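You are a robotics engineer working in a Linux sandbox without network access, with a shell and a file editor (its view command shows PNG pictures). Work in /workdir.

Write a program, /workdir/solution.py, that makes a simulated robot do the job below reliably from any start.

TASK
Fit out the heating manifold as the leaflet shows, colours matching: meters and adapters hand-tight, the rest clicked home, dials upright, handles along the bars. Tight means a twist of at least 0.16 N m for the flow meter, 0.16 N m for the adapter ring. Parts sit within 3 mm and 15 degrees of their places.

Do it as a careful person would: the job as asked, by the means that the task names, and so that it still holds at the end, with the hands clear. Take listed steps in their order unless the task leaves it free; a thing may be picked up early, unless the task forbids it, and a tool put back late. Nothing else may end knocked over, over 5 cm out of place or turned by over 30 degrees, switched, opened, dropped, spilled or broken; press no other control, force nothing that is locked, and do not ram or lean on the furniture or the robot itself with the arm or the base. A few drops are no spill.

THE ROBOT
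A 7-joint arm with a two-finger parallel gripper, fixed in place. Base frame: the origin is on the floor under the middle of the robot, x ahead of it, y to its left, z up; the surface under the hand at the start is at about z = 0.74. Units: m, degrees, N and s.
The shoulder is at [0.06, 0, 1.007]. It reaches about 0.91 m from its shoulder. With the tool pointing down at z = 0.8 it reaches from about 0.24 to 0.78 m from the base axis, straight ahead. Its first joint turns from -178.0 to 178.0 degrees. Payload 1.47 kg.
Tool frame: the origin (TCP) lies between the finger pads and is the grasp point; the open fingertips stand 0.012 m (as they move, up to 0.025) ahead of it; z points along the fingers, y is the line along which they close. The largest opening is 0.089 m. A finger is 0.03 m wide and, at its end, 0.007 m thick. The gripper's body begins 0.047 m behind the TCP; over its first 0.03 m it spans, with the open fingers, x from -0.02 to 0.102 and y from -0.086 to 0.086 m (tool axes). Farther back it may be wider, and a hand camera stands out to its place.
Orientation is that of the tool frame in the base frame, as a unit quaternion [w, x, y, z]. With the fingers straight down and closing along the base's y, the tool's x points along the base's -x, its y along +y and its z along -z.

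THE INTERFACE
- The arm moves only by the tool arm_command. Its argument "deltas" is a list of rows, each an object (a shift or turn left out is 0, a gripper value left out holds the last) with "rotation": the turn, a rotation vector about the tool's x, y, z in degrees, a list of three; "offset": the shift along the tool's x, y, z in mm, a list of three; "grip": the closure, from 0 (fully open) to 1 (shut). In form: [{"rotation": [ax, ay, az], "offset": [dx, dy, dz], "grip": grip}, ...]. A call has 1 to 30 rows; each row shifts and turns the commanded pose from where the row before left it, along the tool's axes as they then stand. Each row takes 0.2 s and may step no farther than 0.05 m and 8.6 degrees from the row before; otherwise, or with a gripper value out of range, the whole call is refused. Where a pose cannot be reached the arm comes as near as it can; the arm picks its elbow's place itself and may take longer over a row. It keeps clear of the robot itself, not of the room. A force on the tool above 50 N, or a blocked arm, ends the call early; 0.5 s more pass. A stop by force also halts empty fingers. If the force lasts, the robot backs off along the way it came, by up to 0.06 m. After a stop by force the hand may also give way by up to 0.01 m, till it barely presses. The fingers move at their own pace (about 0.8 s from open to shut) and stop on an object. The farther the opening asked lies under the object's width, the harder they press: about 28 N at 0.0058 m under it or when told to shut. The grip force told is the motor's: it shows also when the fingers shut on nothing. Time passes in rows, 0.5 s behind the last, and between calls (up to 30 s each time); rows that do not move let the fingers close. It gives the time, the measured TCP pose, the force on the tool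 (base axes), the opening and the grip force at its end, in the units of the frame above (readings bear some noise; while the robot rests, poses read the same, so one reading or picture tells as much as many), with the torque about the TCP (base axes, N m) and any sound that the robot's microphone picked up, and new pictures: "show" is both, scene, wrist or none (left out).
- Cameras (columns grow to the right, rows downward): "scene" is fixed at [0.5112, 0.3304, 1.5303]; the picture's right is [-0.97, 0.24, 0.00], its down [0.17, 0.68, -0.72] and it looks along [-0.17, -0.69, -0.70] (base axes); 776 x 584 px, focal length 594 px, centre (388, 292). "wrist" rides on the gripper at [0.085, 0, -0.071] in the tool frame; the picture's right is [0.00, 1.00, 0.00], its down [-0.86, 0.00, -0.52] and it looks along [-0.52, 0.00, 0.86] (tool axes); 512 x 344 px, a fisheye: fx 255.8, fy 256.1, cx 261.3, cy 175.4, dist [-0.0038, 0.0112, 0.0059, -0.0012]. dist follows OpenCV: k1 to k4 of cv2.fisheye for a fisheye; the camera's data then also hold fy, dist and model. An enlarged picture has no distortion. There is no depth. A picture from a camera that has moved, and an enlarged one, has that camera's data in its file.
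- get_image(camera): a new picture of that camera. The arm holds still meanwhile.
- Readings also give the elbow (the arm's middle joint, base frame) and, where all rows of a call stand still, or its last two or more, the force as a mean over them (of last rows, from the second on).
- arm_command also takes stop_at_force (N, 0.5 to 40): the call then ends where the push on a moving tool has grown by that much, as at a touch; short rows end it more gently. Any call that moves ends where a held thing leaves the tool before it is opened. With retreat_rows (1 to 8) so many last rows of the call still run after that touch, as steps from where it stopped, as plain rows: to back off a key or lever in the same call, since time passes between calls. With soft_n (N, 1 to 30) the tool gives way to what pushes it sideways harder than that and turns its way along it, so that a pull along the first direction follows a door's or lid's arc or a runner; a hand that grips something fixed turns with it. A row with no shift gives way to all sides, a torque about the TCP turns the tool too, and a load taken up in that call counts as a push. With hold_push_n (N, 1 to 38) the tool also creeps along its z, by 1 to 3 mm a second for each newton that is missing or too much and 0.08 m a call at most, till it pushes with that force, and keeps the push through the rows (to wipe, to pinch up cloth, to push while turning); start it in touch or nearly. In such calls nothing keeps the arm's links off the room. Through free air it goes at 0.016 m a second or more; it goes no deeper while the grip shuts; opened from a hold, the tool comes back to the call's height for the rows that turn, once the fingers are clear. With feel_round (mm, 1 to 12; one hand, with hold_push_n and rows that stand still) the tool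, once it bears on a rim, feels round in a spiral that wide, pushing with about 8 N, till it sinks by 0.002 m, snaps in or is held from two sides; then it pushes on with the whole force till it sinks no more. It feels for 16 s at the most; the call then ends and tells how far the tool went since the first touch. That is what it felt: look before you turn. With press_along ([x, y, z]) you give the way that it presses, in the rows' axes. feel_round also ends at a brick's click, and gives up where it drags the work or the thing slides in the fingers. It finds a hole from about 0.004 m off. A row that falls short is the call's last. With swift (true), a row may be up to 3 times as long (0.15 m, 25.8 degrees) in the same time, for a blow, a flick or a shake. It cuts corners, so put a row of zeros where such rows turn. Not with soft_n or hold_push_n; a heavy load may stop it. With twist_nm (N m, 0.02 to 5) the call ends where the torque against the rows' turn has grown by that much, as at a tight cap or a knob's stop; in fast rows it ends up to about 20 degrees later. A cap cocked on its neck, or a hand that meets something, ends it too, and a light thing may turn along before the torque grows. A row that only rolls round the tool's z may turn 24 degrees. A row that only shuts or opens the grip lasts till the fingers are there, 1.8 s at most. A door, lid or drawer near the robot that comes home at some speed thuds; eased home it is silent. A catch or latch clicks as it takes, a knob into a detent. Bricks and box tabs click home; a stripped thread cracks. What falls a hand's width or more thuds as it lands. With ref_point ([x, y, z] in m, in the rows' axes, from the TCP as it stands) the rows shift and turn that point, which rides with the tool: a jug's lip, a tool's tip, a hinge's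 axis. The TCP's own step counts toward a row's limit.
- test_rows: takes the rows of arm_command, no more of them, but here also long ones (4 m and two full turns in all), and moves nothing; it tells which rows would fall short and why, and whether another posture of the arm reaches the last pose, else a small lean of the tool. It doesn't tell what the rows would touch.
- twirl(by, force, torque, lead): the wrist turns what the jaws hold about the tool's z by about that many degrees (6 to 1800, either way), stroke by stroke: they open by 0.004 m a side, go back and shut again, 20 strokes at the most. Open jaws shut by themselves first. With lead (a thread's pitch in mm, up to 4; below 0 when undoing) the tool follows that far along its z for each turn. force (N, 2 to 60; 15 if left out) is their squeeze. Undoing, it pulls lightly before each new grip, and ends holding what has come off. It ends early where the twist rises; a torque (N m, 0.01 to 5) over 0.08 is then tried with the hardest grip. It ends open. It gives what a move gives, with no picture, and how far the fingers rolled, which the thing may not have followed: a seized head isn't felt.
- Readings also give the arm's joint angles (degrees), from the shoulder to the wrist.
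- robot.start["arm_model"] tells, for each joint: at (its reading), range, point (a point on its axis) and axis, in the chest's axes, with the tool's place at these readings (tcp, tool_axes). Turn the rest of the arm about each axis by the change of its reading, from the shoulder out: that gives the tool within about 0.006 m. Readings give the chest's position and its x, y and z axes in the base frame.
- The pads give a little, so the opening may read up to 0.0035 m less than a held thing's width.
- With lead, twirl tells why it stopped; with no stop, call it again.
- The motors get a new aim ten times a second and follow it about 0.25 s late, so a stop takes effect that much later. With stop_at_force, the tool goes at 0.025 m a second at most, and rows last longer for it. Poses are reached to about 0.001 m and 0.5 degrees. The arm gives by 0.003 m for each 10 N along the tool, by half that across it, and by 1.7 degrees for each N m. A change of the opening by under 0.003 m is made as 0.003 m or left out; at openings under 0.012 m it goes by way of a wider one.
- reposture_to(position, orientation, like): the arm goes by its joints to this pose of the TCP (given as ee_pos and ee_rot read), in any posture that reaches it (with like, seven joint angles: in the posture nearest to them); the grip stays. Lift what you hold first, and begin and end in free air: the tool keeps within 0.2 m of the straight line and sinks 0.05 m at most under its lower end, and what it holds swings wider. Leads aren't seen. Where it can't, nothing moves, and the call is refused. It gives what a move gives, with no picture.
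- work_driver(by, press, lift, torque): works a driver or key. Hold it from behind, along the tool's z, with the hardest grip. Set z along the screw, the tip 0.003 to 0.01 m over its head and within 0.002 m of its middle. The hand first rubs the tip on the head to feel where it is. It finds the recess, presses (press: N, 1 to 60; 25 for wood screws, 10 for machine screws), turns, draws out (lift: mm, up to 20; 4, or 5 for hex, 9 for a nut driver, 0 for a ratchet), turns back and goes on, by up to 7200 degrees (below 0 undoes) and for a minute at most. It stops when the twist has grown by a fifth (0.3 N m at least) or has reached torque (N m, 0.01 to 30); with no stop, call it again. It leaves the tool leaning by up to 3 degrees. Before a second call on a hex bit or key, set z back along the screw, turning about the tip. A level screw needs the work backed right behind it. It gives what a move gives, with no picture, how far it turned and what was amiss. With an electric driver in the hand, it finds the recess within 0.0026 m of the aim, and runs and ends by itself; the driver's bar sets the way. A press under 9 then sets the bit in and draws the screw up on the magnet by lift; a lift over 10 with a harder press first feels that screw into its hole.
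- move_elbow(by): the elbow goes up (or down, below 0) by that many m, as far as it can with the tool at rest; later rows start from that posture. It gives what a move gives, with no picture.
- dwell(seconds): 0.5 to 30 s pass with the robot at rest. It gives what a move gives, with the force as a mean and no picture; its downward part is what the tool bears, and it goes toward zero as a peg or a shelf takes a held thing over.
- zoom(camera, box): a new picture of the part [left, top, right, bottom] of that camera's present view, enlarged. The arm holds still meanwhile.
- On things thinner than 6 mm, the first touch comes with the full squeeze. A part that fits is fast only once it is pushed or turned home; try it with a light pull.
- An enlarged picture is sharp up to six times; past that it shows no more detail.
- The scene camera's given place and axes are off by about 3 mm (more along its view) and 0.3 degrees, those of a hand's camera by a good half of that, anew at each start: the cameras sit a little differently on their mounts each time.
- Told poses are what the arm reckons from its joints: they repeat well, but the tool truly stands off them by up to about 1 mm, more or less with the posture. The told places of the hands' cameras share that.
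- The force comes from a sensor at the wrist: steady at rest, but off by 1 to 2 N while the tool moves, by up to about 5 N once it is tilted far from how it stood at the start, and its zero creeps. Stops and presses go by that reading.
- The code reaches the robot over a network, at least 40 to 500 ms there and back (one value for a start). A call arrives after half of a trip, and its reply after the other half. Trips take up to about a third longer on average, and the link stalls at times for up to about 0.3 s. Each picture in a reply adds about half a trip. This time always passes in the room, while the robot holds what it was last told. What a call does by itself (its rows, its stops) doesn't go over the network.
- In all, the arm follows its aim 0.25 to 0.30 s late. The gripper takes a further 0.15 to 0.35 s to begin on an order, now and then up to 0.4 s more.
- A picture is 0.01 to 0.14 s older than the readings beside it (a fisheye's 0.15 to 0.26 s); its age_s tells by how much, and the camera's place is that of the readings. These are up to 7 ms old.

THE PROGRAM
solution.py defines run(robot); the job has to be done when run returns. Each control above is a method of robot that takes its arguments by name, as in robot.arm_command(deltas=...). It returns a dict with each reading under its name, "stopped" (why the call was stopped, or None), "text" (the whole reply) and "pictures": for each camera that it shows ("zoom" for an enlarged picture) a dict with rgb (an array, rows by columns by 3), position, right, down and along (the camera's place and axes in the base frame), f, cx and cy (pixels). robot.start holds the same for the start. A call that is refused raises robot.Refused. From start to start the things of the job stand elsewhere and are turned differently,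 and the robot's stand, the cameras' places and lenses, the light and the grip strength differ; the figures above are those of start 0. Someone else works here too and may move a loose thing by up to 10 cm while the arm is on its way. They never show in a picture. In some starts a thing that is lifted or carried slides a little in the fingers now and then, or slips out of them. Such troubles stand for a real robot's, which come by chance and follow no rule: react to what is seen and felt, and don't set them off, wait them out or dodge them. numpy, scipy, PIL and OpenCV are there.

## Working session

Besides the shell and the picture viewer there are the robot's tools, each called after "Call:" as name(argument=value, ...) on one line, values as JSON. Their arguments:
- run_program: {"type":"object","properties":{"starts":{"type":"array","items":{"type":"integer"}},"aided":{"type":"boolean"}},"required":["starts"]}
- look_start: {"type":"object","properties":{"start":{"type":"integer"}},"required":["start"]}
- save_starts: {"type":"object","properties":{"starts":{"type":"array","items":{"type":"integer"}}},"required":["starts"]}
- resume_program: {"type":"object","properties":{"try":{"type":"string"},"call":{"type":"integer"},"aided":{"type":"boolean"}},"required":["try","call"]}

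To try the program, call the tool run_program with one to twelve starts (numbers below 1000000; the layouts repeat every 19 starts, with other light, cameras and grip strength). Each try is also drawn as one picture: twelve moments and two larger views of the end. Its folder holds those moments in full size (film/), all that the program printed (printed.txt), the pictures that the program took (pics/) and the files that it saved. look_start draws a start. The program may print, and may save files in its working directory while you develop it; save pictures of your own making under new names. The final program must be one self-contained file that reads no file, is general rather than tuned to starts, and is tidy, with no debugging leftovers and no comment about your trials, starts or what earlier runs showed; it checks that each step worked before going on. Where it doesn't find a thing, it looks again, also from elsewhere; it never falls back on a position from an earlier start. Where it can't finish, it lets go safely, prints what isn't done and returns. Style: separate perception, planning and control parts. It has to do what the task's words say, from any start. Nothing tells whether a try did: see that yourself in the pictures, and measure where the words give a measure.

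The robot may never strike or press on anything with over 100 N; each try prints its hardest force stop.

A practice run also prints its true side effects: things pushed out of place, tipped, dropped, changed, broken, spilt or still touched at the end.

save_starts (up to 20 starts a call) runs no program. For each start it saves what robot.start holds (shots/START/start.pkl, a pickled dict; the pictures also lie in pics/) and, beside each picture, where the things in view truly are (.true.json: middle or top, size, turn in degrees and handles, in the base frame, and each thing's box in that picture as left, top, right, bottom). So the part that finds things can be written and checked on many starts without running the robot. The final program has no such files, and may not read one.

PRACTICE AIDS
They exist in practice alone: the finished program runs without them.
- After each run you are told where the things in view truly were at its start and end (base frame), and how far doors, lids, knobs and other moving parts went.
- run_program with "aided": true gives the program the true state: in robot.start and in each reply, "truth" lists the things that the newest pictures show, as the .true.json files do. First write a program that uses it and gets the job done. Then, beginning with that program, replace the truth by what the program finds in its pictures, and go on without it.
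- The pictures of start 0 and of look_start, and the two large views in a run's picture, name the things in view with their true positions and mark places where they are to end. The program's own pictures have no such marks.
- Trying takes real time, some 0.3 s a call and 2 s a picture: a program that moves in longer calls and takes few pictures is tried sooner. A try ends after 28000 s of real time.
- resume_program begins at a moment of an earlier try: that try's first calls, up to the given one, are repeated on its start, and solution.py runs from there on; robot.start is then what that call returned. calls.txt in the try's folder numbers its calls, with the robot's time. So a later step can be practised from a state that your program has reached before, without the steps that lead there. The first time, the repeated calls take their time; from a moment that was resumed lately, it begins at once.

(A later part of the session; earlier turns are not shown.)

Call:
run_program(starts=[62,63,64,65,66,67,68,69,70,71,72,73], aided=true)

```text
start 62: the program ran to its end; ended at 1803 s after 940 calls; force stops 0; side effects: none; picture: runs/023_start62/film.png
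truly, at the start (base frame, m): flow meter middle [0.723, -0.336, 0.752], turned 2.0 degrees; locking collar middle [0.502, -0.242, 0.748], turned 49.0 degrees; adapter ring middle [0.71, -0.057, 0.749], turned 120.0 degrees; green actuator middle [0.805, 0.335, 0.765], turned -119.0 degrees; flow meter middle [0.748, 0.103, 0.752], turned -129.0 degrees; locking collar middle [0.43, 0.059, 0.748], turned 23.0 degrees; adapter ring middle [0.692, -0.224, 0.749], turned -29.0 degrees; orange actuator middle [0.604, 0.419, 0.765], turned 174.0 degrees; flow meter middle [0.524, -0.309, 0.752], turned -174.0 degrees; locking collar middle [0.776, 0.02, 0.748], turned -141.0 degrees; adapter ring middle [0.326, -0.207, 0.749], turned -106.0 degrees; purple actuator middle [0.344, 0.426, 0.765], turned -118.0 degrees; air vent middle [0.419, -0.041, 0.756], turned -123.0 degrees; red thermometer middle [0.421, 0.349, 0.756], turned 9.0 degrees; red valve handle middle [0.708, 0.361, 0.749], turned 155.0 degrees; blue thermometer middle [0.387, 0.225, 0.756], turned 160.0 degrees
truly, at the end (base frame, m): flow meter middle [0.638, 0.008, 0.858], turned 105.0 degrees; locking collar middle [0.638, 0.008, 0.844], turned 58.0 degrees; adapter ring middle [0.548, 0.132, 0.802], turned -77.0 degrees; green actuator middle [0.548, 0.132, 0.827], turned -167.0 degrees; flow meter middle [0.638, 0.132, 0.858], turned 2.0 degrees; locking collar middle [0.638, 0.07, 0.844], turned 68.0 degrees; adapter ring middle [0.548, 0.07, 0.802], turned 53.0 degrees; orange actuator middle [0.548, 0.07, 0.827], turned -175.0 degrees; flow meter middle [0.638, 0.07, 0.858], turned -139.0 degrees; locking collar middle [0.638, 0.132, 0.844], turned -160.0 degrees; adapter ring middle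 [0.548, 0.008, 0.802], turned -28.0 degrees; purple actuator middle [0.548, 0.008, 0.827], turned 157.0 degrees; air vent middle [0.638, -0.054, 0.854], turned -127.0 degrees; red thermometer middle [0.638, 0.182, 0.842], turned -90.0 degrees; red valve handle middle [0.638, 0.235, 0.844], turned -90.0 degrees; blue thermometer middle [0.548, 0.182, 0.81], turned -90.0 degrees
done 17/17, setbacks 3, cpu 183 s

start 63: the program ran to its end; ended at 1655 s after 896 calls; force stops 0; side effects: none; picture: runs/023_start63/film.png
truly, at the start (base frame, m): flow meter middle [0.467, -0.028, 0.752], turned -86.0 degrees; locking collar middle [0.464, -0.223, 0.748], turned -127.0 degrees; adapter ring middle [0.483, -0.449, 0.749], turned -128.0 degrees; green actuator middle [0.735, 0.002, 0.765], turned -143.0 degrees; flow meter middle [0.614, -0.434, 0.752], turned -115.0 degrees; locking collar middle [0.637, -0.505, 0.748], turned 10.0 degrees; adapter ring middle [0.519, -0.547, 0.749], turned 165.0 degrees; orange actuator middle [0.486, 0.202, 0.765], turned -39.0 degrees; flow meter middle [0.744, -0.505, 0.752], turned 120.0 degrees; locking collar middle [0.714, -0.197, 0.748], turned 103.0 degrees; adapter ring middle [0.814, -0.434, 0.749], turned 39.0 degrees; purple actuator middle [0.651, 0.249, 0.765], turned 152.0 degrees; air vent middle [0.375, -0.304, 0.756], turned -172.0 degrees; red thermometer middle [0.444, -0.101, 0.756], turned -89.0 degrees; red valve handle middle [0.58, 0.289, 0.749], turned 175.0 degrees; blue thermometer middle [0.453, 0.088, 0.756], turned -78.0 degrees
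truly, at the end (base frame, m): flow meter middle [0.638, -0.068, 0.858], turned -11.0 degrees; green actuator middle [0.548, -0.068, 0.827], turned 147.0 degrees; flow meter middle [0.638, -0.13, 0.858], turned 28.0 degrees; orange actuator middle [0.548, -0.13, 0.827], turned -70.0 degrees; locking collar middle [0.638, -0.068, 0.844], turned 151.0 degrees; purple actuator middle [0.548, -0.192, 0.827], turned 97.0 degrees; red thermometer middle [0.638, -0.018, 0.842], turned -90.0 degrees; red valve handle middle [0.638, 0.035, 0.844], turned -90.0 degrees; blue thermometer middle [0.548, -0.018, 0.81], turned -90.0 degrees; blue valve handle middle [0.548, 0.035, 0.812], turned -90.0 degrees; manifold leaflet middle [0.925, -0.036, 0.873], turned -101.0 degrees
done 17/17, setbacks 1, cpu 166 s

start 64: the program ran to its end; ended at 1688 s after 872 calls; force stops 0; side effects: none; picture: runs/023_start64/film.png
truly, at the start (base frame, m): flow meter middle [0.734, 0.031, 0.752], turned -10.0 degrees; locking collar middle [0.507, -0.389, 0.748], turned -150.0 degrees; adapter ring middle [0.665, -0.344, 0.749], turned 135.0 degrees; green actuator middle [0.834, 0.26, 0.765], turned 144.0 degrees; flow meter middle [0.733, -0.178, 0.752], turned -75.0 degrees; locking collar middle [0.764, -0.31, 0.748], turned -54.0 degrees; adapter ring middle [0.449, -0.474, 0.749], turned 69.0 degrees; orange actuator middle [0.621, 0.411, 0.765], turned 78.0 degrees; flow meter middle [0.751, -0.441, 0.752], turned 97.0 degrees; locking collar middle [0.764, -0.067, 0.748], turned 24.0 degrees; adapter ring middle [0.575, -0.362, 0.749], turned -175.0 degrees; purple actuator middle [0.406, 0.379, 0.765], turned -32.0 degrees; air vent middle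 [0.421, -0.012, 0.756], turned -88.0 degrees; red thermometer middle [0.685, 0.312, 0.756], turned 32.0 degrees; red valve handle middle [0.75, 0.277, 0.749], turned -110.0 degrees; blue thermometer middle [0.47, 0.268, 0.756], turned 136.0 degrees
truly, at the end (base frame, m): flow meter middle [0.638, 0.032, 0.858], turned -41.0 degrees; adapter ring middle [0.548, 0.032, 0.802], turned -179.0 degrees; green actuator middle [0.548, 0.032, 0.827], turned 84.0 degrees; adapter ring middle [0.548, -0.092, 0.802], turned 116.0 degrees; orange actuator middle [0.548, -0.03, 0.827], turned 93.0 degrees; locking collar middle [0.638, 0.032, 0.844], turned -31.0 degrees; adapter ring middle [0.548, -0.03, 0.802], turned 58.0 degrees; purple actuator middle [0.548, -0.092, 0.827], turned -77.0 degrees; red thermometer middle [0.638, 0.082, 0.842], turned -89.0 degrees; red valve handle middle [0.638, 0.135, 0.844], turned -90.0 degrees; blue thermometer middle [0.548, 0.082, 0.81], turned -90.0 degrees; blue valve handle middle [0.548, 0.135, 0.812], turned 90.0 degrees; manifold leaflet middle [0.945, -0.061, 0.873], turned -98.0 degrees
done 17/17, setbacks 0, cpu 173 s

start 65: the program ran to its end; ended at 2133 s after 972 calls; force stops 0; side effects: none; picture: runs/023_start65/film.png
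truly, at the start (base frame, m): flow meter middle [0.637, -0.277, 0.752], turned -46.0 degrees; locking collar middle [0.501, -0.326, 0.748], turned 20.0 degrees; adapter ring middle [0.39, -0.004, 0.749], turned -84.0 degrees; green actuator middle [0.448, 0.222, 0.765], turned 47.0 degrees; flow meter middle [0.469, -0.242, 0.752], turned -22.0 degrees; locking collar middle [0.817, -0.339, 0.748], turned -137.0 degrees; adapter ring middle [0.339, -0.265, 0.749], turned -123.0 degrees; orange actuator middle [0.701, 0.443, 0.765], turned 7.0 degrees; flow meter middle [0.742, -0.254, 0.752], turned -54.0 degrees; locking collar middle [0.721, 0.059, 0.748], turned -115.0 degrees; adapter ring middle [0.633, -0.393, 0.749], turned 83.0 degrees; purple actuator middle [0.714, 0.14, 0.765], turned 164.0 degrees; air vent middle [0.698, -0.045, 0.758], turned -14.0 degrees; red thermometer middle [0.434, 0.42, 0.756], turned -36.0 degrees; red valve handle middle [0.537, 0.344, 0.749], turned 79.0 degrees; blue thermometer middle [0.508, 0.569, 0.756], turned 113.0 degrees
truly, at the end (base frame, m): flow meter middle [0.638, 0.132, 0.858], turned 93.0 degrees; locking collar middle [0.638, 0.07, 0.844], turned 40.0 degrees; adapter ring middle [0.548, 0.132, 0.802], turned 57.0 degrees; green actuator middle [0.548, 0.132, 0.827], turned 34.0 degrees; flow meter middle [0.638, 0.07, 0.858], turned 109.0 degrees; locking collar middle [0.638, 0.008, 0.844], turned -102.0 degrees; adapter ring middle [0.548, 0.07, 0.802], turned 23.0 degrees; orange actuator middle [0.548, 0.07, 0.827], turned -84.0 degrees; flow meter middle [0.638, 0.008, 0.858], turned -127.0 degrees; locking collar middle [0.638, 0.132, 0.844], turned -78.0 degrees; adapter ring middle [0.548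, 0.008, 0.802], turned 18.0 degrees; purple actuator middle [0.548, 0.008, 0.827], turned -147.0 degrees; air vent middle [0.638, -0.054, 0.854], turned 117.0 degrees; red thermometer middle [0.638, 0.182, 0.842], turned -93.0 degrees; red valve handle middle [0.638, 0.235, 0.844], turned -90.0 degrees; blue thermometer middle [0.548, 0.182, 0.81], turned -90.0 degrees
done 17/17, setbacks 3, cpu 215 s

start 66: the program ran to its end; ended at 2220 s after 1136 calls; force stops 0; side effects: none; picture: runs/023_start66/film.png
truly, at the start (base frame, m): flow meter middle [0.49, -0.297, 0.752], turned -160.0 degrees; locking collar middle [0.456, 0.059, 0.748], turned 103.0 degrees; adapter ring middle [0.548, -0.426, 0.749], turned -100.0 degrees; green actuator middle [0.477, 0.279, 0.765], turned -5.0 degrees; flow meter middle [0.351, -0.093, 0.752], turned -3.0 degrees; locking collar middle [0.792, -0.042, 0.748], turned -3.0 degrees; adapter ring middle [0.612, -0.36, 0.749], turned 63.0 degrees; orange actuator middle [0.81, 0.327, 0.765], turned -92.0 degrees; flow meter middle [0.581, -0.208, 0.752], turned 13.0 degrees; locking collar middle [0.706, -0.084, 0.748], turned -143.0 degrees; adapter ring middle [0.746, -0.459, 0.749], turned 168.0 degrees; purple actuator middle [0.531, 0.392, 0.765], turned -89.0 degrees; air vent middle [0.43, -0.113, 0.756], turned 90.0 degrees; red thermometer middle [0.599, 0.453, 0.756], turned -87.0 degrees; red valve handle middle [0.696, 0.137, 0.749], turned 130.0 degrees; blue thermometer middle [0.79, 0.237, 0.756], turned -166.0 degrees
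truly, at the end (base frame, m): flow meter middle [0.638, -0.092, 0.858], turned 129.0 degrees; locking collar middle [0.638, -0.03, 0.844], turned 75.0 degrees; adapter ring middle [0.548, 0.032, 0.802], turned 122.0 degrees; green actuator middle [0.548, 0.032, 0.827], turned -50.0 degrees; flow meter middle [0.638, -0.03, 0.858], turned 158.0 degrees; locking collar middle [0.177, -0.047, 0.054], turned -154.0 degrees; adapter ring middle [0.548, -0.03, 0.802], turned -14.0 degrees; orange actuator middle [0.548, -0.03, 0.827], turned -132.0 degrees; flow meter middle [0.638, 0.032, 0.858], turned 98.0 degrees; locking collar middle [0.638, 0.032, 0.844], turned -90.0 degrees; purple actuator middle [0.548, -0.092, 0.827], turned -129.0 degrees; air vent middle [0.638, -0.154, 0.854], turned 93.0 degrees; red thermometer middle [0.638, 0.082, 0.842], turned -90.0 degrees; red valve handle middle [0.638, 0.135, 0.844], turned -90.0 degrees; blue thermometer middle [0.548, 0.082, 0.81], turned -90.0 degrees; blue valve handle middle [0.548, 0.135, 0.812], turned -90.0 degrees
done 16/17, setbacks 4, cpu 326 s

start 67: the program ran to its end; ended at 1939 s after 973 calls; force stops 0; side effects: none; picture: runs/023_start67/film.png
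truly, at the start (base frame, m): flow meter middle [0.622, -0.384, 0.752], turned 100.0 degrees; locking collar middle [0.77, -0.186, 0.748], turned -148.0 degrees; adapter ring middle [0.363, -0.228, 0.749], turned -39.0 degrees; green actuator middle [0.449, -0.014, 0.765], turned 142.0 degrees; flow meter middle [0.672, -0.31, 0.752], turned -124.0 degrees; locking collar middle [0.534, -0.496, 0.748], turned 98.0 degrees; adapter ring middle [0.386, -0.515, 0.749], turned 24.0 degrees; orange actuator middle [0.784, 0.222, 0.765], turned -61.0 degrees; flow meter middle [0.753, -0.462, 0.752], turned -29.0 degrees; locking collar middle [0.703, -0.188, 0.748], turned 108.0 degrees; adapter ring middle [0.774, -0.27, 0.749], turned 13.0 degrees; purple actuator middle [0.52, 0.204, 0.765], turned 165.0 degrees; air vent middle [0.481, -0.244, 0.756], turned 43.0 degrees; red thermometer middle [0.596, 0.31, 0.756], turned -169.0 degrees; red valve handle middle [0.695, -0.061, 0.749], turned 70.0 degrees; blue thermometer middle [0.754, 0.059, 0.756], turned 75.0 degrees
truly, at the end (base frame, m): locking collar middle [0.638, -0.13, 0.844], turned 152.0 degrees; adapter ring middle [0.548, -0.068, 0.802], turned 161.0 degrees; green actuator middle [0.548, -0.068, 0.827], turned 42.0 degrees; flow meter middle [0.638, -0.068, 0.858], turned -115.0 degrees; adapter ring middle [0.548, -0.192, 0.802], turned 113.0 degrees; orange actuator middle [0.548, -0.13, 0.827], turned -145.0 degrees; locking collar middle [0.638, -0.068, 0.844], turned 44.0 degrees; adapter ring middle [0.548, -0.13, 0.802], turned -38.0 degrees; purple actuator middle [0.548, -0.192, 0.827], turned 115.0 degrees; red thermometer middle [0.638, -0.018, 0.842], turned -90.0 degrees; red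 valve handle middle [0.638, 0.035, 0.844], turned -90.0 degrees; blue thermometer middle [0.548, -0.018, 0.81], turned -89.0 degrees; blue valve handle middle [0.548, 0.035, 0.812], turned 90.0 degrees; manifold leaflet middle [0.943, -0.13, 0.873], turned -96.0 degrees
done 17/17, setbacks 1, cpu 281 s

start 68: the program ran to its end; ended at 1989 s after 1058 calls; force stops 0; side effects: none; picture: runs/023_start68/film.png
truly, at the start (base frame, m): flow meter middle [0.741, -0.048, 0.752], turned 75.0 degrees; locking collar middle [0.766, -0.206, 0.748], turned -76.0 degrees; adapter ring middle [0.667, -0.525, 0.749], turned -129.0 degrees; green actuator middle [0.448, 0.338, 0.765], turned -166.0 degrees; flow meter middle [0.445, -0.057, 0.752], turned -148.0 degrees; locking collar middle [0.704, -0.122, 0.748], turned -95.0 degrees; adapter ring middle [0.668, -0.363, 0.749], turned -70.0 degrees; orange actuator middle [0.763, 0.184, 0.765], turned -87.0 degrees; flow meter middle [0.35, -0.176, 0.752], turned 121.0 degrees; locking collar middle [0.512, -0.372, 0.748], turned 154.0 degrees; adapter ring middle [0.475, -0.453, 0.749], turned -69.0 degrees; purple actuator middle [0.739, 0.068, 0.765], turned 34.0 degrees; air vent middle [0.393, -0.394, 0.756], turned 147.0 degrees; red thermometer middle [0.683, 0.346, 0.756], turned -31.0 degrees; red valve handle middle [0.603, 0.308, 0.749], turned 53.0 degrees; blue thermometer middle [0.781, 0.38, 0.756], turned -83.0 degrees
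truly, at the end (base frame, m): flow meter middle [0.638, 0.032, 0.858], turned -82.0 degrees; locking collar middle [0.638, -0.03, 0.844], turned 160.0 degrees; adapter ring middle [0.548, -0.092, 0.802], turned -176.0 degrees; green actuator middle [0.548, 0.032, 0.827], turned 154.0 degrees; flow meter middle [0.638, -0.03, 0.858], turned 178.0 degrees; locking collar middle [0.638, 0.032, 0.844], turned -110.0 degrees; adapter ring middle [0.548, 0.032, 0.802], turned -107.0 degrees; orange actuator middle [0.548, -0.03, 0.827], turned -163.0 degrees; flow meter middle [0.638, -0.092, 0.858], turned -135.0 degrees; locking collar middle [0.638, -0.092, 0.844], turned 169.0 degrees; adapter ring middle [0.548, -0.03, 0.802], turned -178.0 degrees; purple actuator middle [0.548, -0.092, 0.827], turned -51.0 degrees; air vent middle [0.638, -0.154, 0.854], turned -135.0 degrees; red thermometer middle [0.638, 0.082, 0.842], turned -90.0 degrees; red valve handle middle [0.638, 0.135, 0.844], turned 90.0 degrees; blue thermometer middle [0.548, 0.082, 0.81], turned -87.0 degrees
done 17/17, setbacks 4, cpu 211 s

start 69: the program ran to its end; ended at 2181 s after 987 calls; force stops 0; side effects: none; picture: runs/023_start69/film.png
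truly, at the start (base frame, m): flow meter middle [0.603, -0.252, 0.752], turned -149.0 degrees; locking collar middle [0.47, 0.047, 0.748], turned -115.0 degrees; adapter ring middle [0.444, -0.047, 0.749], turned -121.0 degrees; green actuator middle [0.403, 0.492, 0.765], turned 56.0 degrees; flow meter middle [0.34, -0.202, 0.752], turned -134.0 degrees; locking collar middle [0.749, -0.184, 0.748], turned -33.0 degrees; adapter ring middle [0.545, -0.239, 0.749], turned 158.0 degrees; orange actuator middle [0.774, 0.178, 0.765], turned 77.0 degrees; flow meter middle [0.694, -0.05, 0.752], turned 9.0 degrees; locking collar middle [0.532, -0.112, 0.748], turned 133.0 degrees; adapter ring middle [0.78, -0.341, 0.749], turned -102.0 degrees; purple actuator middle [0.472, 0.343, 0.765], turned 82.0 degrees; air vent middle [0.766, -0.235, 0.756], turned -1.0 degrees; red thermometer middle [0.617, 0.448, 0.756], turned -72.0 degrees; red valve handle middle [0.417, 0.149, 0.749], turned 110.0 degrees; blue thermometer middle [0.68, 0.077, 0.756], turned 77.0 degrees
truly, at the end (base frame, m): flow meter middle [0.638, 0.07, 0.858], turned -7.0 degrees; locking collar middle [0.638, 0.07, 0.844], turned -94.0 degrees; adapter ring middle [0.548, 0.132, 0.802], turned 72.0 degrees; green actuator middle [0.548, 0.132, 0.827], turned 36.0 degrees; flow meter middle [0.638, 0.008, 0.858], turned -18.0 degrees; locking collar middle [0.638, 0.132, 0.844], turned -59.0 degrees; adapter ring middle [0.548, 0.07, 0.802], turned -137.0 degrees; orange actuator middle [0.548, 0.07, 0.827], turned 16.0 degrees; flow meter middle [0.638, 0.132, 0.858], turned 50.0 degrees; locking collar middle [0.638, 0.008, 0.844], turned 173.0 degrees; adapter ring middle [0.548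, 0.008, 0.802], turned -145.0 degrees; purple actuator middle [0.548, 0.008, 0.827], turned 22.0 degrees; air vent middle [0.638, -0.054, 0.854], turned 57.0 degrees; red thermometer middle [0.638, 0.182, 0.842], turned -89.0 degrees; red valve handle middle [0.638, 0.235, 0.844], turned -90.0 degrees; blue thermometer middle [0.548, 0.182, 0.81], turned -90.0 degrees
done 17/17, setbacks 2, cpu 224 s

start 70: the program ran to its end; ended at 1831 s after 942 calls; force stops 0; side effects: none; picture: runs/023_start70/film.png
truly, at the start (base frame, m): flow meter middle [0.71, -0.395, 0.752], turned -133.0 degrees; locking collar middle [0.431, -0.26, 0.748], turned 64.0 degrees; adapter ring middle [0.662, -0.465, 0.749], turned 81.0 degrees; green actuator middle [0.407, 0.253, 0.765], turned 4.0 degrees; flow meter middle [0.741, 0.011, 0.752], turned -136.0 degrees; locking collar middle [0.724, -0.202, 0.748], turned 125.0 degrees; adapter ring middle [0.596, -0.347, 0.749], turned -47.0 degrees; orange actuator middle [0.584, 0.429, 0.765], turned -95.0 degrees; flow meter middle [0.512, -0.377, 0.752], turned 118.0 degrees; locking collar middle [0.369, -0.405, 0.748], turned 116.0 degrees; adapter ring middle [0.596, -0.421, 0.749], turned 62.0 degrees; purple actuator middle [0.53, 0.288, 0.765], turned 43.0 degrees; air vent middle [0.549, -0.513, 0.756], turned -142.0 degrees; red thermometer middle [0.349, -0.017, 0.756], turned 111.0 degrees; red valve handle middle [0.787, 0.151, 0.749], turned 146.0 degrees; blue thermometer middle [0.692, 0.21, 0.756], turned -62.0 degrees
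truly, at the end (base frame, m): flow meter middle [0.638, -0.142, 0.858], turned 88.0 degrees; locking collar middle [0.638, -0.08, 0.844], turned 66.0 degrees; adapter ring middle [0.548, -0.142, 0.802], turned 97.0 degrees; green actuator middle [0.548, -0.018, 0.827], turned -21.0 degrees; flow meter middle [0.638, -0.018, 0.858], turned 35.0 degrees; locking collar middle [0.638, -0.018, 0.844], turned 154.0 degrees; adapter ring middle [0.548, -0.08, 0.802], turned -5.0 degrees; orange actuator middle [0.548, -0.08, 0.827], turned 164.0 degrees; flow meter middle [0.638, -0.08, 0.858], turned 59.0 degrees; locking collar middle [0.638, -0.142, 0.844], turned 135.0 degrees; adapter ring middle [0.548, -0.018, 0.802], turned 177.0 degrees; purple actuator middle [0.548, -0.142, 0.827], turned 38.0 degrees; air vent middle [0.638, -0.204, 0.854], turned -167.0 degrees; red thermometer middle [0.638, 0.032, 0.842], turned -90.0 degrees; red valve handle middle [0.638, 0.085, 0.844], turned -90.0 degrees; blue thermometer middle [0.548, 0.032, 0.81], turned -90.0 degrees
done 17/17, setbacks 1, cpu 183 s

start 71: the program ran to its end; ended at 2342 s after 1077 calls; force stops 0; side effects: none; picture: runs/023_start71/film.png
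truly, at the start (base frame, m): flow meter middle [0.435, 0.091, 0.752], turned 107.0 degrees; locking collar middle [0.35, -0.253, 0.748], turned 120.0 degrees; adapter ring middle [0.449, -0.304, 0.749], turned 52.0 degrees; green actuator middle [0.757, 0.177, 0.765], turned 97.0 degrees; flow meter middle [0.831, -0.265, 0.752], turned -94.0 degrees; locking collar middle [0.41, -0.094, 0.748], turned -92.0 degrees; adapter ring middle [0.553, -0.381, 0.749], turned -86.0 degrees; orange actuator middle [0.539, 0.296, 0.765], turned 167.0 degrees; flow meter middle [0.496, -0.151, 0.752], turned -148.0 degrees; locking collar middle [0.634, -0.465, 0.748], turned 79.0 degrees; adapter ring middle [0.372, -0.178, 0.749], turned 49.0 degrees; purple actuator middle [0.5, 0.198, 0.765], turned 52.0 degrees; air vent middle [0.761, -0.034, 0.756], turned 29.0 degrees; red thermometer middle [0.627, 0.49, 0.756], turned -13.0 degrees; red valve handle middle [0.367, 0.144, 0.749], turned -101.0 degrees; blue thermometer middle [0.774, 0.066, 0.756], turned 164.0 degrees
truly, at the end (base frame, m): flow meter middle [0.638, 0.032, 0.858], turned -126.0 degrees; locking collar middle [0.638, 0.032, 0.844], turned 112.0 degrees; adapter ring middle [0.548, -0.03, 0.802], turned -79.0 degrees; green actuator middle [0.548, 0.032, 0.827], turned -177.0 degrees; locking collar middle [0.638, -0.092, 0.844], turned -99.0 degrees; adapter ring middle [0.548, -0.092, 0.802], turned -40.0 degrees; orange actuator middle [0.548, -0.03, 0.827], turned 171.0 degrees; flow meter middle [0.638, -0.03, 0.858], turned -15.0 degrees; locking collar middle [0.638, -0.03, 0.844], turned 100.0 degrees; adapter ring middle [0.548, 0.032, 0.802], turned -99.0 degrees; purple actuator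 middle [0.548, -0.092, 0.827], turned -23.0 degrees; red thermometer middle [0.638, 0.082, 0.842], turned -90.0 degrees; red valve handle middle [0.638, 0.135, 0.844], turned -90.0 degrees; blue thermometer middle [0.548, 0.082, 0.81], turned -90.0 degrees; blue valve handle middle [0.548, 0.135, 0.812], turned -90.0 degrees; manifold leaflet middle [0.941, 0.021, 0.873], turned -82.0 degrees
done 17/17, setbacks 5, cpu 253 s

start 72: the program ran to its end; ended at 1842 s after 954 calls; force stops 0; side effects: none; picture: runs/023_start72/film.png
truly, at the start (base frame, m): flow meter middle [0.448, 0.055, 0.752], turned -44.0 degrees; locking collar middle [0.675, -0.42, 0.748], turned -119.0 degrees; adapter ring middle [0.392, -0.195, 0.749], turned 157.0 degrees; green actuator middle [0.38, -0.004, 0.765], turned 111.0 degrees; flow meter middle [0.756, -0.189, 0.752], turned 50.0 degrees; locking collar middle [0.736, -0.132, 0.748], turned 3.0 degrees; adapter ring middle [0.777, -0.354, 0.749], turned -51.0 degrees; orange actuator middle [0.744, 0.094, 0.765], turned 61.0 degrees; flow meter middle [0.766, -0.271, 0.752], turned 39.0 degrees; locking collar middle [0.463, -0.244, 0.748], turned 162.0 degrees; adapter ring middle [0.499, -0.413, 0.749], turned 173.0 degrees; purple actuator middle [0.509, 0.286, 0.765], turned 86.0 degrees; air vent middle [0.603, -0.431, 0.756], turned 47.0 degrees; red thermometer middle [0.734, -0.071, 0.756], turned -14.0 degrees; red valve handle middle [0.749, 0.0, 0.749], turned -5.0 degrees; blue thermometer middle [0.662, 0.272, 0.756], turned -131.0 degrees
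truly, at the end (base frame, m): locking collar middle [0.638, -0.142, 0.844], turned -44.0 degrees; adapter ring middle [0.548, -0.018, 0.802], turned -76.0 degrees; green actuator middle [0.548, -0.018, 0.827], turned 45.0 degrees; flow meter middle [0.638, -0.018, 0.858], turned 96.0 degrees; locking collar middle [0.638, -0.018, 0.844], turned 7.0 degrees; adapter ring middle [0.548, -0.142, 0.802], turned 12.0 degrees; orange actuator middle [0.548, -0.08, 0.827], turned -14.0 degrees; flow meter middle [0.638, -0.08, 0.858], turned 71.0 degrees; locking collar middle [0.638, -0.08, 0.844], turned 157.0 degrees; adapter ring middle [0.548, -0.08, 0.802], turned 34.0 degrees; purple actuator middle [0.548, -0.142, 0.827], turned 31.0 degrees; air vent middle [0.638, -0.204, 0.854], turned 81.0 degrees; red thermometer middle [0.638, 0.032, 0.842], turned -85.0 degrees; red valve handle middle [0.638, 0.085, 0.844], turned 90.0 degrees; blue thermometer middle [0.548, 0.032, 0.81], turned -86.0 degrees; blue valve handle middle [0.548, 0.085, 0.812], turned 91.0 degrees
done 17/17, setbacks 3, cpu 196 s

start 73: the program ran to its end; ended at 1797 s after 966 calls; force stops 0; side effects: none; picture: runs/023_start73/film.png
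truly, at the start (base frame, m): flow meter middle [0.462, -0.142, 0.752], turned 142.0 degrees; locking collar middle [0.761, -0.342, 0.748], turned -114.0 degrees; adapter ring middle [0.561, -0.504, 0.749], turned 68.0 degrees; green actuator middle [0.697, 0.124, 0.765], turned 73.0 degrees; flow meter middle [0.638, -0.314, 0.752], turned 22.0 degrees; locking collar middle [0.459, -0.012, 0.748], turned -179.0 degrees; adapter ring middle [0.375, -0.441, 0.749], turned 179.0 degrees; orange actuator middle [0.748, 0.198, 0.765], turned 178.0 degrees; locking collar middle [0.434, -0.325, 0.748], turned -17.0 degrees; adapter ring middle [0.778, -0.45, 0.749], turned -128.0 degrees; purple actuator middle [0.593, 0.361, 0.765], turned 119.0 degrees; air vent middle [0.759, -0.088, 0.756], turned 137.0 degrees; red thermometer middle [0.633, 0.465, 0.756], turned -124.0 degrees; red valve handle middle [0.372, 0.288, 0.749], turned 164.0 degrees; blue thermometer middle [0.402, 0.102, 0.756], turned 11.0 degrees; blue valve handle middle [0.759, -0.01, 0.749], turned -18.0 degrees
truly, at the end (base frame, m): flow meter middle [0.638, -0.092, 0.858], turned 174.0 degrees; locking collar middle [0.638, -0.03, 0.844], turned -105.0 degrees; adapter ring middle [0.548, -0.03, 0.802], turned -59.0 degrees; green actuator middle [0.548, 0.032, 0.827], turned 74.0 degrees; flow meter middle [0.638, -0.03, 0.858], turned 142.0 degrees; locking collar middle [0.638, 0.032, 0.844], turned -164.0 degrees; adapter ring middle [0.548, 0.032, 0.802], turned -8.0 degrees; orange actuator middle [0.548, -0.03, 0.827], turned 92.0 degrees; flow meter middle [0.638, 0.032, 0.858], turned 39.0 degrees; locking collar middle [0.638, -0.092, 0.844], turned 26.0 degrees; adapter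 ring middle [0.548, -0.092, 0.802], turned -156.0 degrees; purple actuator middle [0.548, -0.092, 0.827], turned 104.0 degrees; air vent middle [0.638, -0.154, 0.854], turned 57.0 degrees; red thermometer middle [0.638, 0.082, 0.842], turned -90.0 degrees; red valve handle middle [0.638, 0.135, 0.844], turned -90.0 degrees; blue thermometer middle [0.548, 0.082, 0.81], turned -89.0 degrees
done 17/17, setbacks 0, cpu 183 s
```

```bash
cd /workdir; cat dev/lg.sh; cat dev/ev.sh; for s in 62 63 65 66 67 68 69 70 71 72; do echo "== $s"; grep -h -E "SETBACK|thud|SLID" runs/023_start$s/log.txt | cut -c1-200; done
```

```text
#!/bin/bash
# lg.sh run [from to] : events only, or all lines between two call numbers
f=$(ls -d /workdir/runs/$1*| head -1)/log.txt
if [ -z "$2" ]; then grep -v '^   #' $f | grep -v '^      ' | sed -e 's/Hold(height=//; s/closing=//; s/, cost=[0-9.]*, side=[-0-9.]*)//; s/width=//; s/  */ /g' | cut -c1-150
else awk -v a=$2 -v b=$3 '/^   #/{n=substr($1,2)+0} n>=a&&n<=b' $f | sed -e 's/stopped in row/ROW/; s/the force on the tool changed.*/force/; s/; the commanded.*//; s/  */ /g' | cut -c1-170; fi
#!/bin/bash
# ev.sh run : slips, setbacks and inspections only; repeats folded
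./lg.sh $1 | grep -E "SETBACK|INSPECT|SEAT" | sed -e 's/ t [0-9.]*$//; s/SETBACK/  !/; s/the held thing left the tool (practice)/FAKE/; s/stopped in row [0-9]*: the held thing left the tool/REAL/; s/ on the / /; s/ bar at//; s/ yaw.*)\x27)//' | awk '/^SEAT/{s=$0; sub(/ call.*/,"",s); if(s!=last){hold=s;last=s}; next} {if(hold){printf "\n%s:", substr(hold,6); hold=""}; gsub(/^ +/,""); gsub(/call /,"#"); if($0!~/INSPECT None/) printf " %s;", $0} END{print ""}' | cut -c1-${2:-420}
== 62
  inhand SLID [ 0.2 -0.1  1.4 -0.   0.5  0.1] m0.75 lean 0 TRUE-est [-0.1  1.   0.4] tilt 1 yaw -160.0(est 166) call 196
SETBACK stopped in row 5: the held thing left the tool call 607
SETBACK the purple actuator does not lie between the fingers as expected call 668
SETBACK stopped in row 3: the held thing left the tool call 727
  inhand SLID [-1.4  0.3 13.1 -0.5 -0.4 -0. ] m0.80 lean 1 TRUE-est [ 0.2 -0.   0.5] tilt 2 yaw -131.0(est 140) call 731
== 63
  inhand SLID [-3.   0.1  5.1 -0.   0.6  0.1] m0.86 lean 0 TRUE-est [-2.3 -0.9  5.2] tilt 0 yaw -90.0(est -90) call 793
SETBACK the red handle has slid in the fingers call 793
== 65
SETBACK the arm does not get there call 41
  inhand SLID [-0.4  0.   3.5 -0.   0.7  0. ] m0.93 lean 1 TRUE-est [ 0.2 -0.6  0.9] tilt 1 yaw 86.0(est 9) call 76
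SETBACK stopped in row 5: the held thing left the tool call 202
SETBACK stopped in row 8: the held thing left the tool call 625
  inhand SLID [-0.9 -0.3  1.8 -0.   2.   0.5] m0.93 lean 88 TRUE-est [-0.1  0.2  0.8] tilt 88 yaw 151.0(est 29) call 738
  inhand SLID [-0.1 -0.2  4.8  0.  -0.9  0. ] m0.74 lean 5  call 940
== 66
SETBACK stopped in row 19: the held thing left the tool call 326
   #327 t667  stop_=12 n=8 [ 40.1 -73.6 146.9] F [ 0.4  0.  -0.2] Mz 0.0 w0.0 j7 -69 thud, thud 
SETBACK no locking collar is to be seen call 473
SETBACK the adapter ring does not lie between the fingers as expected call 482
SETBACK stopped in row 12: the held thing left the tool call 828
SETBACK stopped in row 1: the held thing left the tool call 938
SETBACK no locking collar is to be seen call 1135
== 67
SETBACK the locking collar does not lie between the fingers as expected call 318
== 68
SETBACK stopped in row 16: the held thing left the tool call 152
SETBACK stopped in row 6: the held thing left the tool call 250
SETBACK stopped in row 9: the held thing left the tool call 610
SETBACK stopped in row 12: the held thing left the tool call 992
== 69
  inhand SLID [-0.4  0.1  2.1 -0.2  0.1 -0. ] m0.93 lean 0 TRUE-est [ 1.  -0.2  0.7] tilt 0 yaw 42.0(est -165) call 89
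  inhand SLID [-0.1 -0.   0.8  0.  -2.6  0.1] m0.95 lean 3 TRUE-est [ 0.9 -1.6 -0.7] tilt 3 yaw -109.0(est 150) call 136
SETBACK stopped in row 12: the held thing left the tool call 698
SETBACK the arm does not get there call 825
  inhand SLID [-0.7  0.   2.7  0.   0.5 -0.1] m0.89 lean 0  call 976
== 70
SETBACK the adapter ring does not lie between the fingers as expected call 420
SETBACK the arm does not get there call 423
SETBACK the arm does not get there call 425
== 71
  inhand SLID [ 2.5 -0.5 -0.1 -0.2 -1.2  0.3] m0.86 lean 95 TRUE-est [-0.6 -1.3 -0.3] tilt 94 yaw -165.0(est -1) call 134
SETBACK the flow meter slipped out of the fingers call 252
  inhand SLID [-0.7  0.4 -2.9  0.1  0.7 -0. ] m0.85 lean 1 TRUE-est [-1.5 -0.7  0.7] tilt 0 yaw -109.0(est 70) call 256
  inhand SLID [-2.6  0.  14.9  0.   6.5 -0. ] m0.28 lean 6 TRUE-est [-21.7   6.7 -16.3] tilt 0 yaw -152.0(est 5) call 329
SETBACK stopped in row 1: the held thing left the tool call 330
SETBACK the locking collar does not lie between the fingers as expected call 343
SETBACK stopped in row 23: the held thing left the tool call 694
SETBACK stopped in row 13: the held thing left the tool call 756
== 72
SETBACK stopped in row 8: the held thing left the tool call 53
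SETBACK stopped in row 10: the held thing left the tool call 152
  inhand SLID [-0.6 -0.1  2.5 -0.   0.4  0. ] m0.91 lean 0 TRUE-est [0.2 0.4 0.5] tilt 0 yaw 78.0(est -5) call 268
SETBACK stopped in row 6: the held thing left the tool call 827
```

```bash
cd /workdir/dev; echo 66; ./lg.sh 023_start66 318 332; echo 65; ./lg.sh 023_start65 36 46; echo 69; ./lg.sh 023_start69 820 830; echo 70; ./lg.sh 023_start70 412 432
```

```text
66
 #318 t647 n=2 [ 320.3 -134.6 107.2] F [ 0.2 -0.2 -0.1] Mz 0.0 w88.3 j7 -70 
 #319 zoom
 sight locking collar [ 320.4 -134.8 8. ] lean 0 m0.74 moved 0.3 TRUE-est [ 0.4 -0.2 0. ] tilt 0 yaw 2.0(est 90)
 #320 t651 n=2 g=48 [ 319.8 -134.9 108.1] F [ 0.3 -0.1 -0.3] Mz -0.01 w48.3 j7 -70 
 #321 t652 n=2 [ 320. -134.6 106.9] F [ 0. 0. -0.1] Mz 0.0 w48.3 j7 -70 
 #322 t657 stop_=5 n=20 [ 320.1 -134.4 27.5] F [ 0.2 -0.1 0.1] Mz -0.01 w48.3 j7 -69 
 #323 t659 n=1 g=0 [ 320.1 -134.4 27.7] F [ 0.3 -0.2 0. ] Mz 0.0 w32.0 j7 -69 
 #324 zoom
 inhand first [-0.2 0.1 0.1 -0. 0. 0. ] m0.96 lean 0 TRUE-est [ 0.3 -0.6 0.2] tilt 0 yaw 2.0(est 90) call 324
 took Hold(height=10, width=32, closing='across', dip=7, cost=0.0, side=0.0, skew=0.0) tilt 0 lean None cost -1.5 open 48 call 324
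 #325 t661 n=3 [ 320.8 -134. 55.6] F [ 0.1 -0.3 -0.2] Mz -0.01 w32.0 j7 -70 
 #326 t665 n=29 [ 40.4 -73.7 117.1] F [ 0.3 -0.2 -0.1] Mz 0.0 w0.0 j7 -68 ROW 19: the held thing left the tool
SETBACK ROW 19: the held thing left the tool call 326
 #327 t667 stop_=12 n=8 [ 40.1 -73.6 146.9] F [ 0.4 0. -0.2] Mz 0.0 w0.0 j7 -69 thud, thud 
 #328 t669 n=4 [ 40.3 -73.5 188.2] F [ 0.1 -0.5 0.1] Mz 0.0 w0.0 j7 -71 
 #329 t670 n=5 g=89 [ 82.8 -107.5 233.2] F [ 1.1 -0.3 -1.3] Mz 0.05 w88.8 j7 -89 
 #330 t672 n=2 [ 82.5 -107.4 233. ] F [ 1. -0.6 -1.1] Mz 0.06 w88.8 j7 -89 
 #331 zoom
 #332 t676 n=5 [ 82.4 -108. 305.6] F [ 1.1 -0.6 -1.3] Mz 0.06 w88.8 j7 -85 
65
 #36 t63 n=2 [ 310.6 -164.7 324.3] F [ 0. -0.1 0. ] Mz 0.01 w88.8 j7 4 
 #37 zoom
 #38 t66 n=7 g=89 [318.9 40.2 322.6] F [-0.5 -0.1 0. ] Mz 0.02 w88.8 j7 -1 
 #39 t68 n=2 [319.2 40.1 323.6] F [-0.4 0.2 0.2] Mz 0.01 w88.8 j7 -1 
 #40 zoom
SURVEY 17 call 40 
 flow meter [346.7 44.5 12. ] lean 96 m0.59
 flow meter [324.1 149.2 12. ] lean 96 m0.57
 flow meter [ 311.8 -122.9 12. ] lean 96 m0.53
 locking collar [ 10.6 127.9 8. ] lean 0 m0.80
 locking collar [408.7 224.6 8. ] lean 0 m0.69
 locking collar [395.9 -91. 8. ] lean 0 m0.69
 adapter ring [462.5 40.9 9.5] lean 0 m0.59
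 adapter ring [ 334.9 -253.1 9.5] lean 0 m0.57
 adapter ring [ 73.8 -202.9 9.5] lean 0 m0.60
 green actuator [-152.3 -145. 25. ] lean 0 m0.56
 orange actuator [-373.4 107.3 25. ] lean 0 m0.63
 purple actuator [-70.6 120.1 25. ] lean 0 m0.53
 air vent [116. 105. 18.8] lean 98 m0.63
 red thermometer [-350.5 -159.1 16. ] lean 0 m0.62
 blue thermometer [-499.8 -85.5 16. ] lean 0 m0.55
 red handle [-274.7 -56.8 9.4] lean 108 m0.67
 blue handle [-279.7 -236.2 9.4] lean 108 m0.60
SEAT flow meter on the flow bar at -62 mm call 40 t 67.6
 #41 t100 n=6 g=89 [326.9 124.7 276.6] F [-0.2 -0.2 -0.5] Mz 0.02 w88.8 j7 -26 
SETBACK the arm does not get there call 41
 #42 t101 stop_=12 n=8 [327.1 123. 280.5] F [-0.5 -0.2 -0.4] Mz 0.02 w88.8 j7 -26 
 #43 t104 n=5 g=89 [307.1 74.2 242.2] F [-0.4 -0.4 -0.4] Mz 0.02 w88.8 j7 -1 
 #44 t105 n=2 [306.9 74.7 233. ] F [-0.2 -0.1 -0.2] Mz 0.02 w88.8 j7 -0 
 #45 zoom
SEAT flow meter on the flow bar at -62 mm call 45 t 104.9
 #46 t116 n=15 g=89 [345.5 44.7 131.5] F [-0.4 -0.1 0.3] Mz -0.03 w88.8 j7 -114 
69
 #820 t1819 n=2 [ -7.2 91.9 122.8] F [-0.6 0.3 -0.5] Mz 0.03 w53.5 j7 9 
 #821 t1824 stop_=5 n=21 [-6.7 91.1 42.3] F [-0.4 0.5 -0.4] Mz 0.04 w53.5 j7 9 
 #822 t1826 n=1 g=0 [-6.8 91.1 42.4] F [-0.4 0.5 -0.3] Mz 0.04 w37.2 j7 9 
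 #823 zoom
 inhand first [-0.3 0.2 0.1 0. 0.1 -0. ] m0.88 lean 0 TRUE-est [ 0.7 -0.5 0.2] tilt 0 yaw 77.0(est 77) call 823
 took Hold(height=26, width=38, closing='across', dip=7, cost=0.0, side=0.0, skew=0.0) tilt -16 lean 0 cost 3.3 open 54 call 823
 #824 t1830 n=9 [ -6.2 88.9 192. ] F [-0.6 0.3 -0.5] Mz 0.03 w37.2 j7 9 
 #825 t1831 n=22 [ -6.3 89. 192. ] F [-0.7 0.3 -0.4] Mz 0.03 w37.2 j7 9 
SETBACK the arm does not get there call 825
 #826 t1833 stop_=12 n=8 [ -5.9 87.1 202.8] F [-0.8 0.5 -0.5] Mz 0.04 w37.2 j7 8 
 #827 t1839 n=23 [-281.7 -130.9 122.3] F [-0.8 0.7 -0.9] Mz 0.07 w37.2 j7 24 
 #828 t1840 n=4 [-280.9 -131.3 72.8] F [-0.5 0.3 -0.5] Mz 0.05 w37.2 j7 24 
 #829 zoom
 inhand m1.00 lean 0 TRUE-est [ 1.1 -0.5 -0.5] tilt 0 yaw 92.0(est 92) call 829
 #830 t1842 n=2 [-281.4 -130.5 70.6] F [-0.9 0.4 -0.8] Mz 0.03 w37.2 j7 24 
70
 #412 t838 n=4 [-62.5 -45.5 167.5] F [ 0.1 -0.1 0.9] Mz -0.01 w48.8 j7 -138 
 #413 t843 n=25 g=89 [385.8 70.1 110.1] F [0.3 0.2 1.1] Mz -0.02 w88.8 j7 -12 
 #414 t844 n=2 [385.8 71.1 107.6] F [-0.1 0.1 0.8] Mz -0.02 w88.8 j7 -12 
 #415 zoom
 sight adapter ring [385.1 70.1 9.5] lean 0 m0.63 moved 0.5 TRUE-est [ 0.1 -0.5 -0.5] tilt 0 yaw 81.0(est 90)
 #416 t849 n=2 g=58 [385.5 71.2 107.4] F [0.2 0. 1. ] Mz -0.02 w57.6 j7 -12 
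 #417 t850 n=2 [386.3 71.6 108.5] F [0.3 0.2 0.8] Mz -0.03 w57.6 j7 -12 
 #418 t855 stop_=5 n=21 [386. 71.1 29. ] F [0.3 0.1 0.5] Mz -0.01 w57.6 j7 -13 
 #419 t856 n=1 g=0 [385.8 71.1 28.7] F [0.3 0.1 0.8] Mz -0.01 w0.0 j7 -13 
 #420 t858 n=1 g=58 [385.8 71.1 28.7] F [0.3 0.1 0.8] Mz -0.02 w58.4 j7 -13 
SETBACK the adapter ring does not lie between the fingers as expected call 420
 #421 t860 stop_=12 n=8 [386.4 71.7 59.7] F [0.6 0.4 0.8] Mz -0.04 w58.4 j7 -13 
 #422 t863 n=9 [385.6 69.6 168.7] F [0.6 0.3 0.8] Mz -0.03 w58.4 j7 -10 
 #423 t864 n=4 g=89 [385.8 67.4 187.8] F [0.4 0.5 0.9] Mz -0.03 w88.8 j7 -10 
SETBACK the arm does not get there call 423
 #424 t865 n=7 [384.8 65.5 195.9] F [0.4 0.3 0.9] Mz -0.02 w88.8 j7 -9 
 #425 t866 n=7 g=89 [383.2 64.6 205.4] F [0.6 0.3 1. ] Mz -0.03 w88.8 j7 -8 
SETBACK the arm does not get there call 425
 #426 t868 n=3 [381.7 62.5 215.2] F [0.5 0.1 0.8] Mz -0.02 w88.8 j7 -8 
 #427 t870 n=8 g=89 [ 274.4 -133.3 323. ] F [0.2 0.2 1. ] Mz -0.02 w88.8 j7 0 
 #428 t871 n=2 [ 275.5 -132.6 324.2] F [0.3 0.3 0.7] Mz -0.03 w88.8 j7 0 
 #429 zoom
SEAT adapter ring on the return bar at 0 mm call 429 t 871.0
 #430 t876 n=8 g=89 [265.9 2.1 250.7] F [0.2 0.4 1. ] Mz 0.0 w88.8 j7 56 
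 #431 t879 n=9 [266.4 3.3 104.9] F [0.3 0.3 0.9] Mz 0.0 w88.8 j7 57 
 #432 zoom
 sight adapter ring [267.1 2.6 9.5] lean 0 m0.71 moved 0.4 TRUE-est [ 0.1 0.9 -0.5] tilt 0 yaw -47.0(est 90)
```

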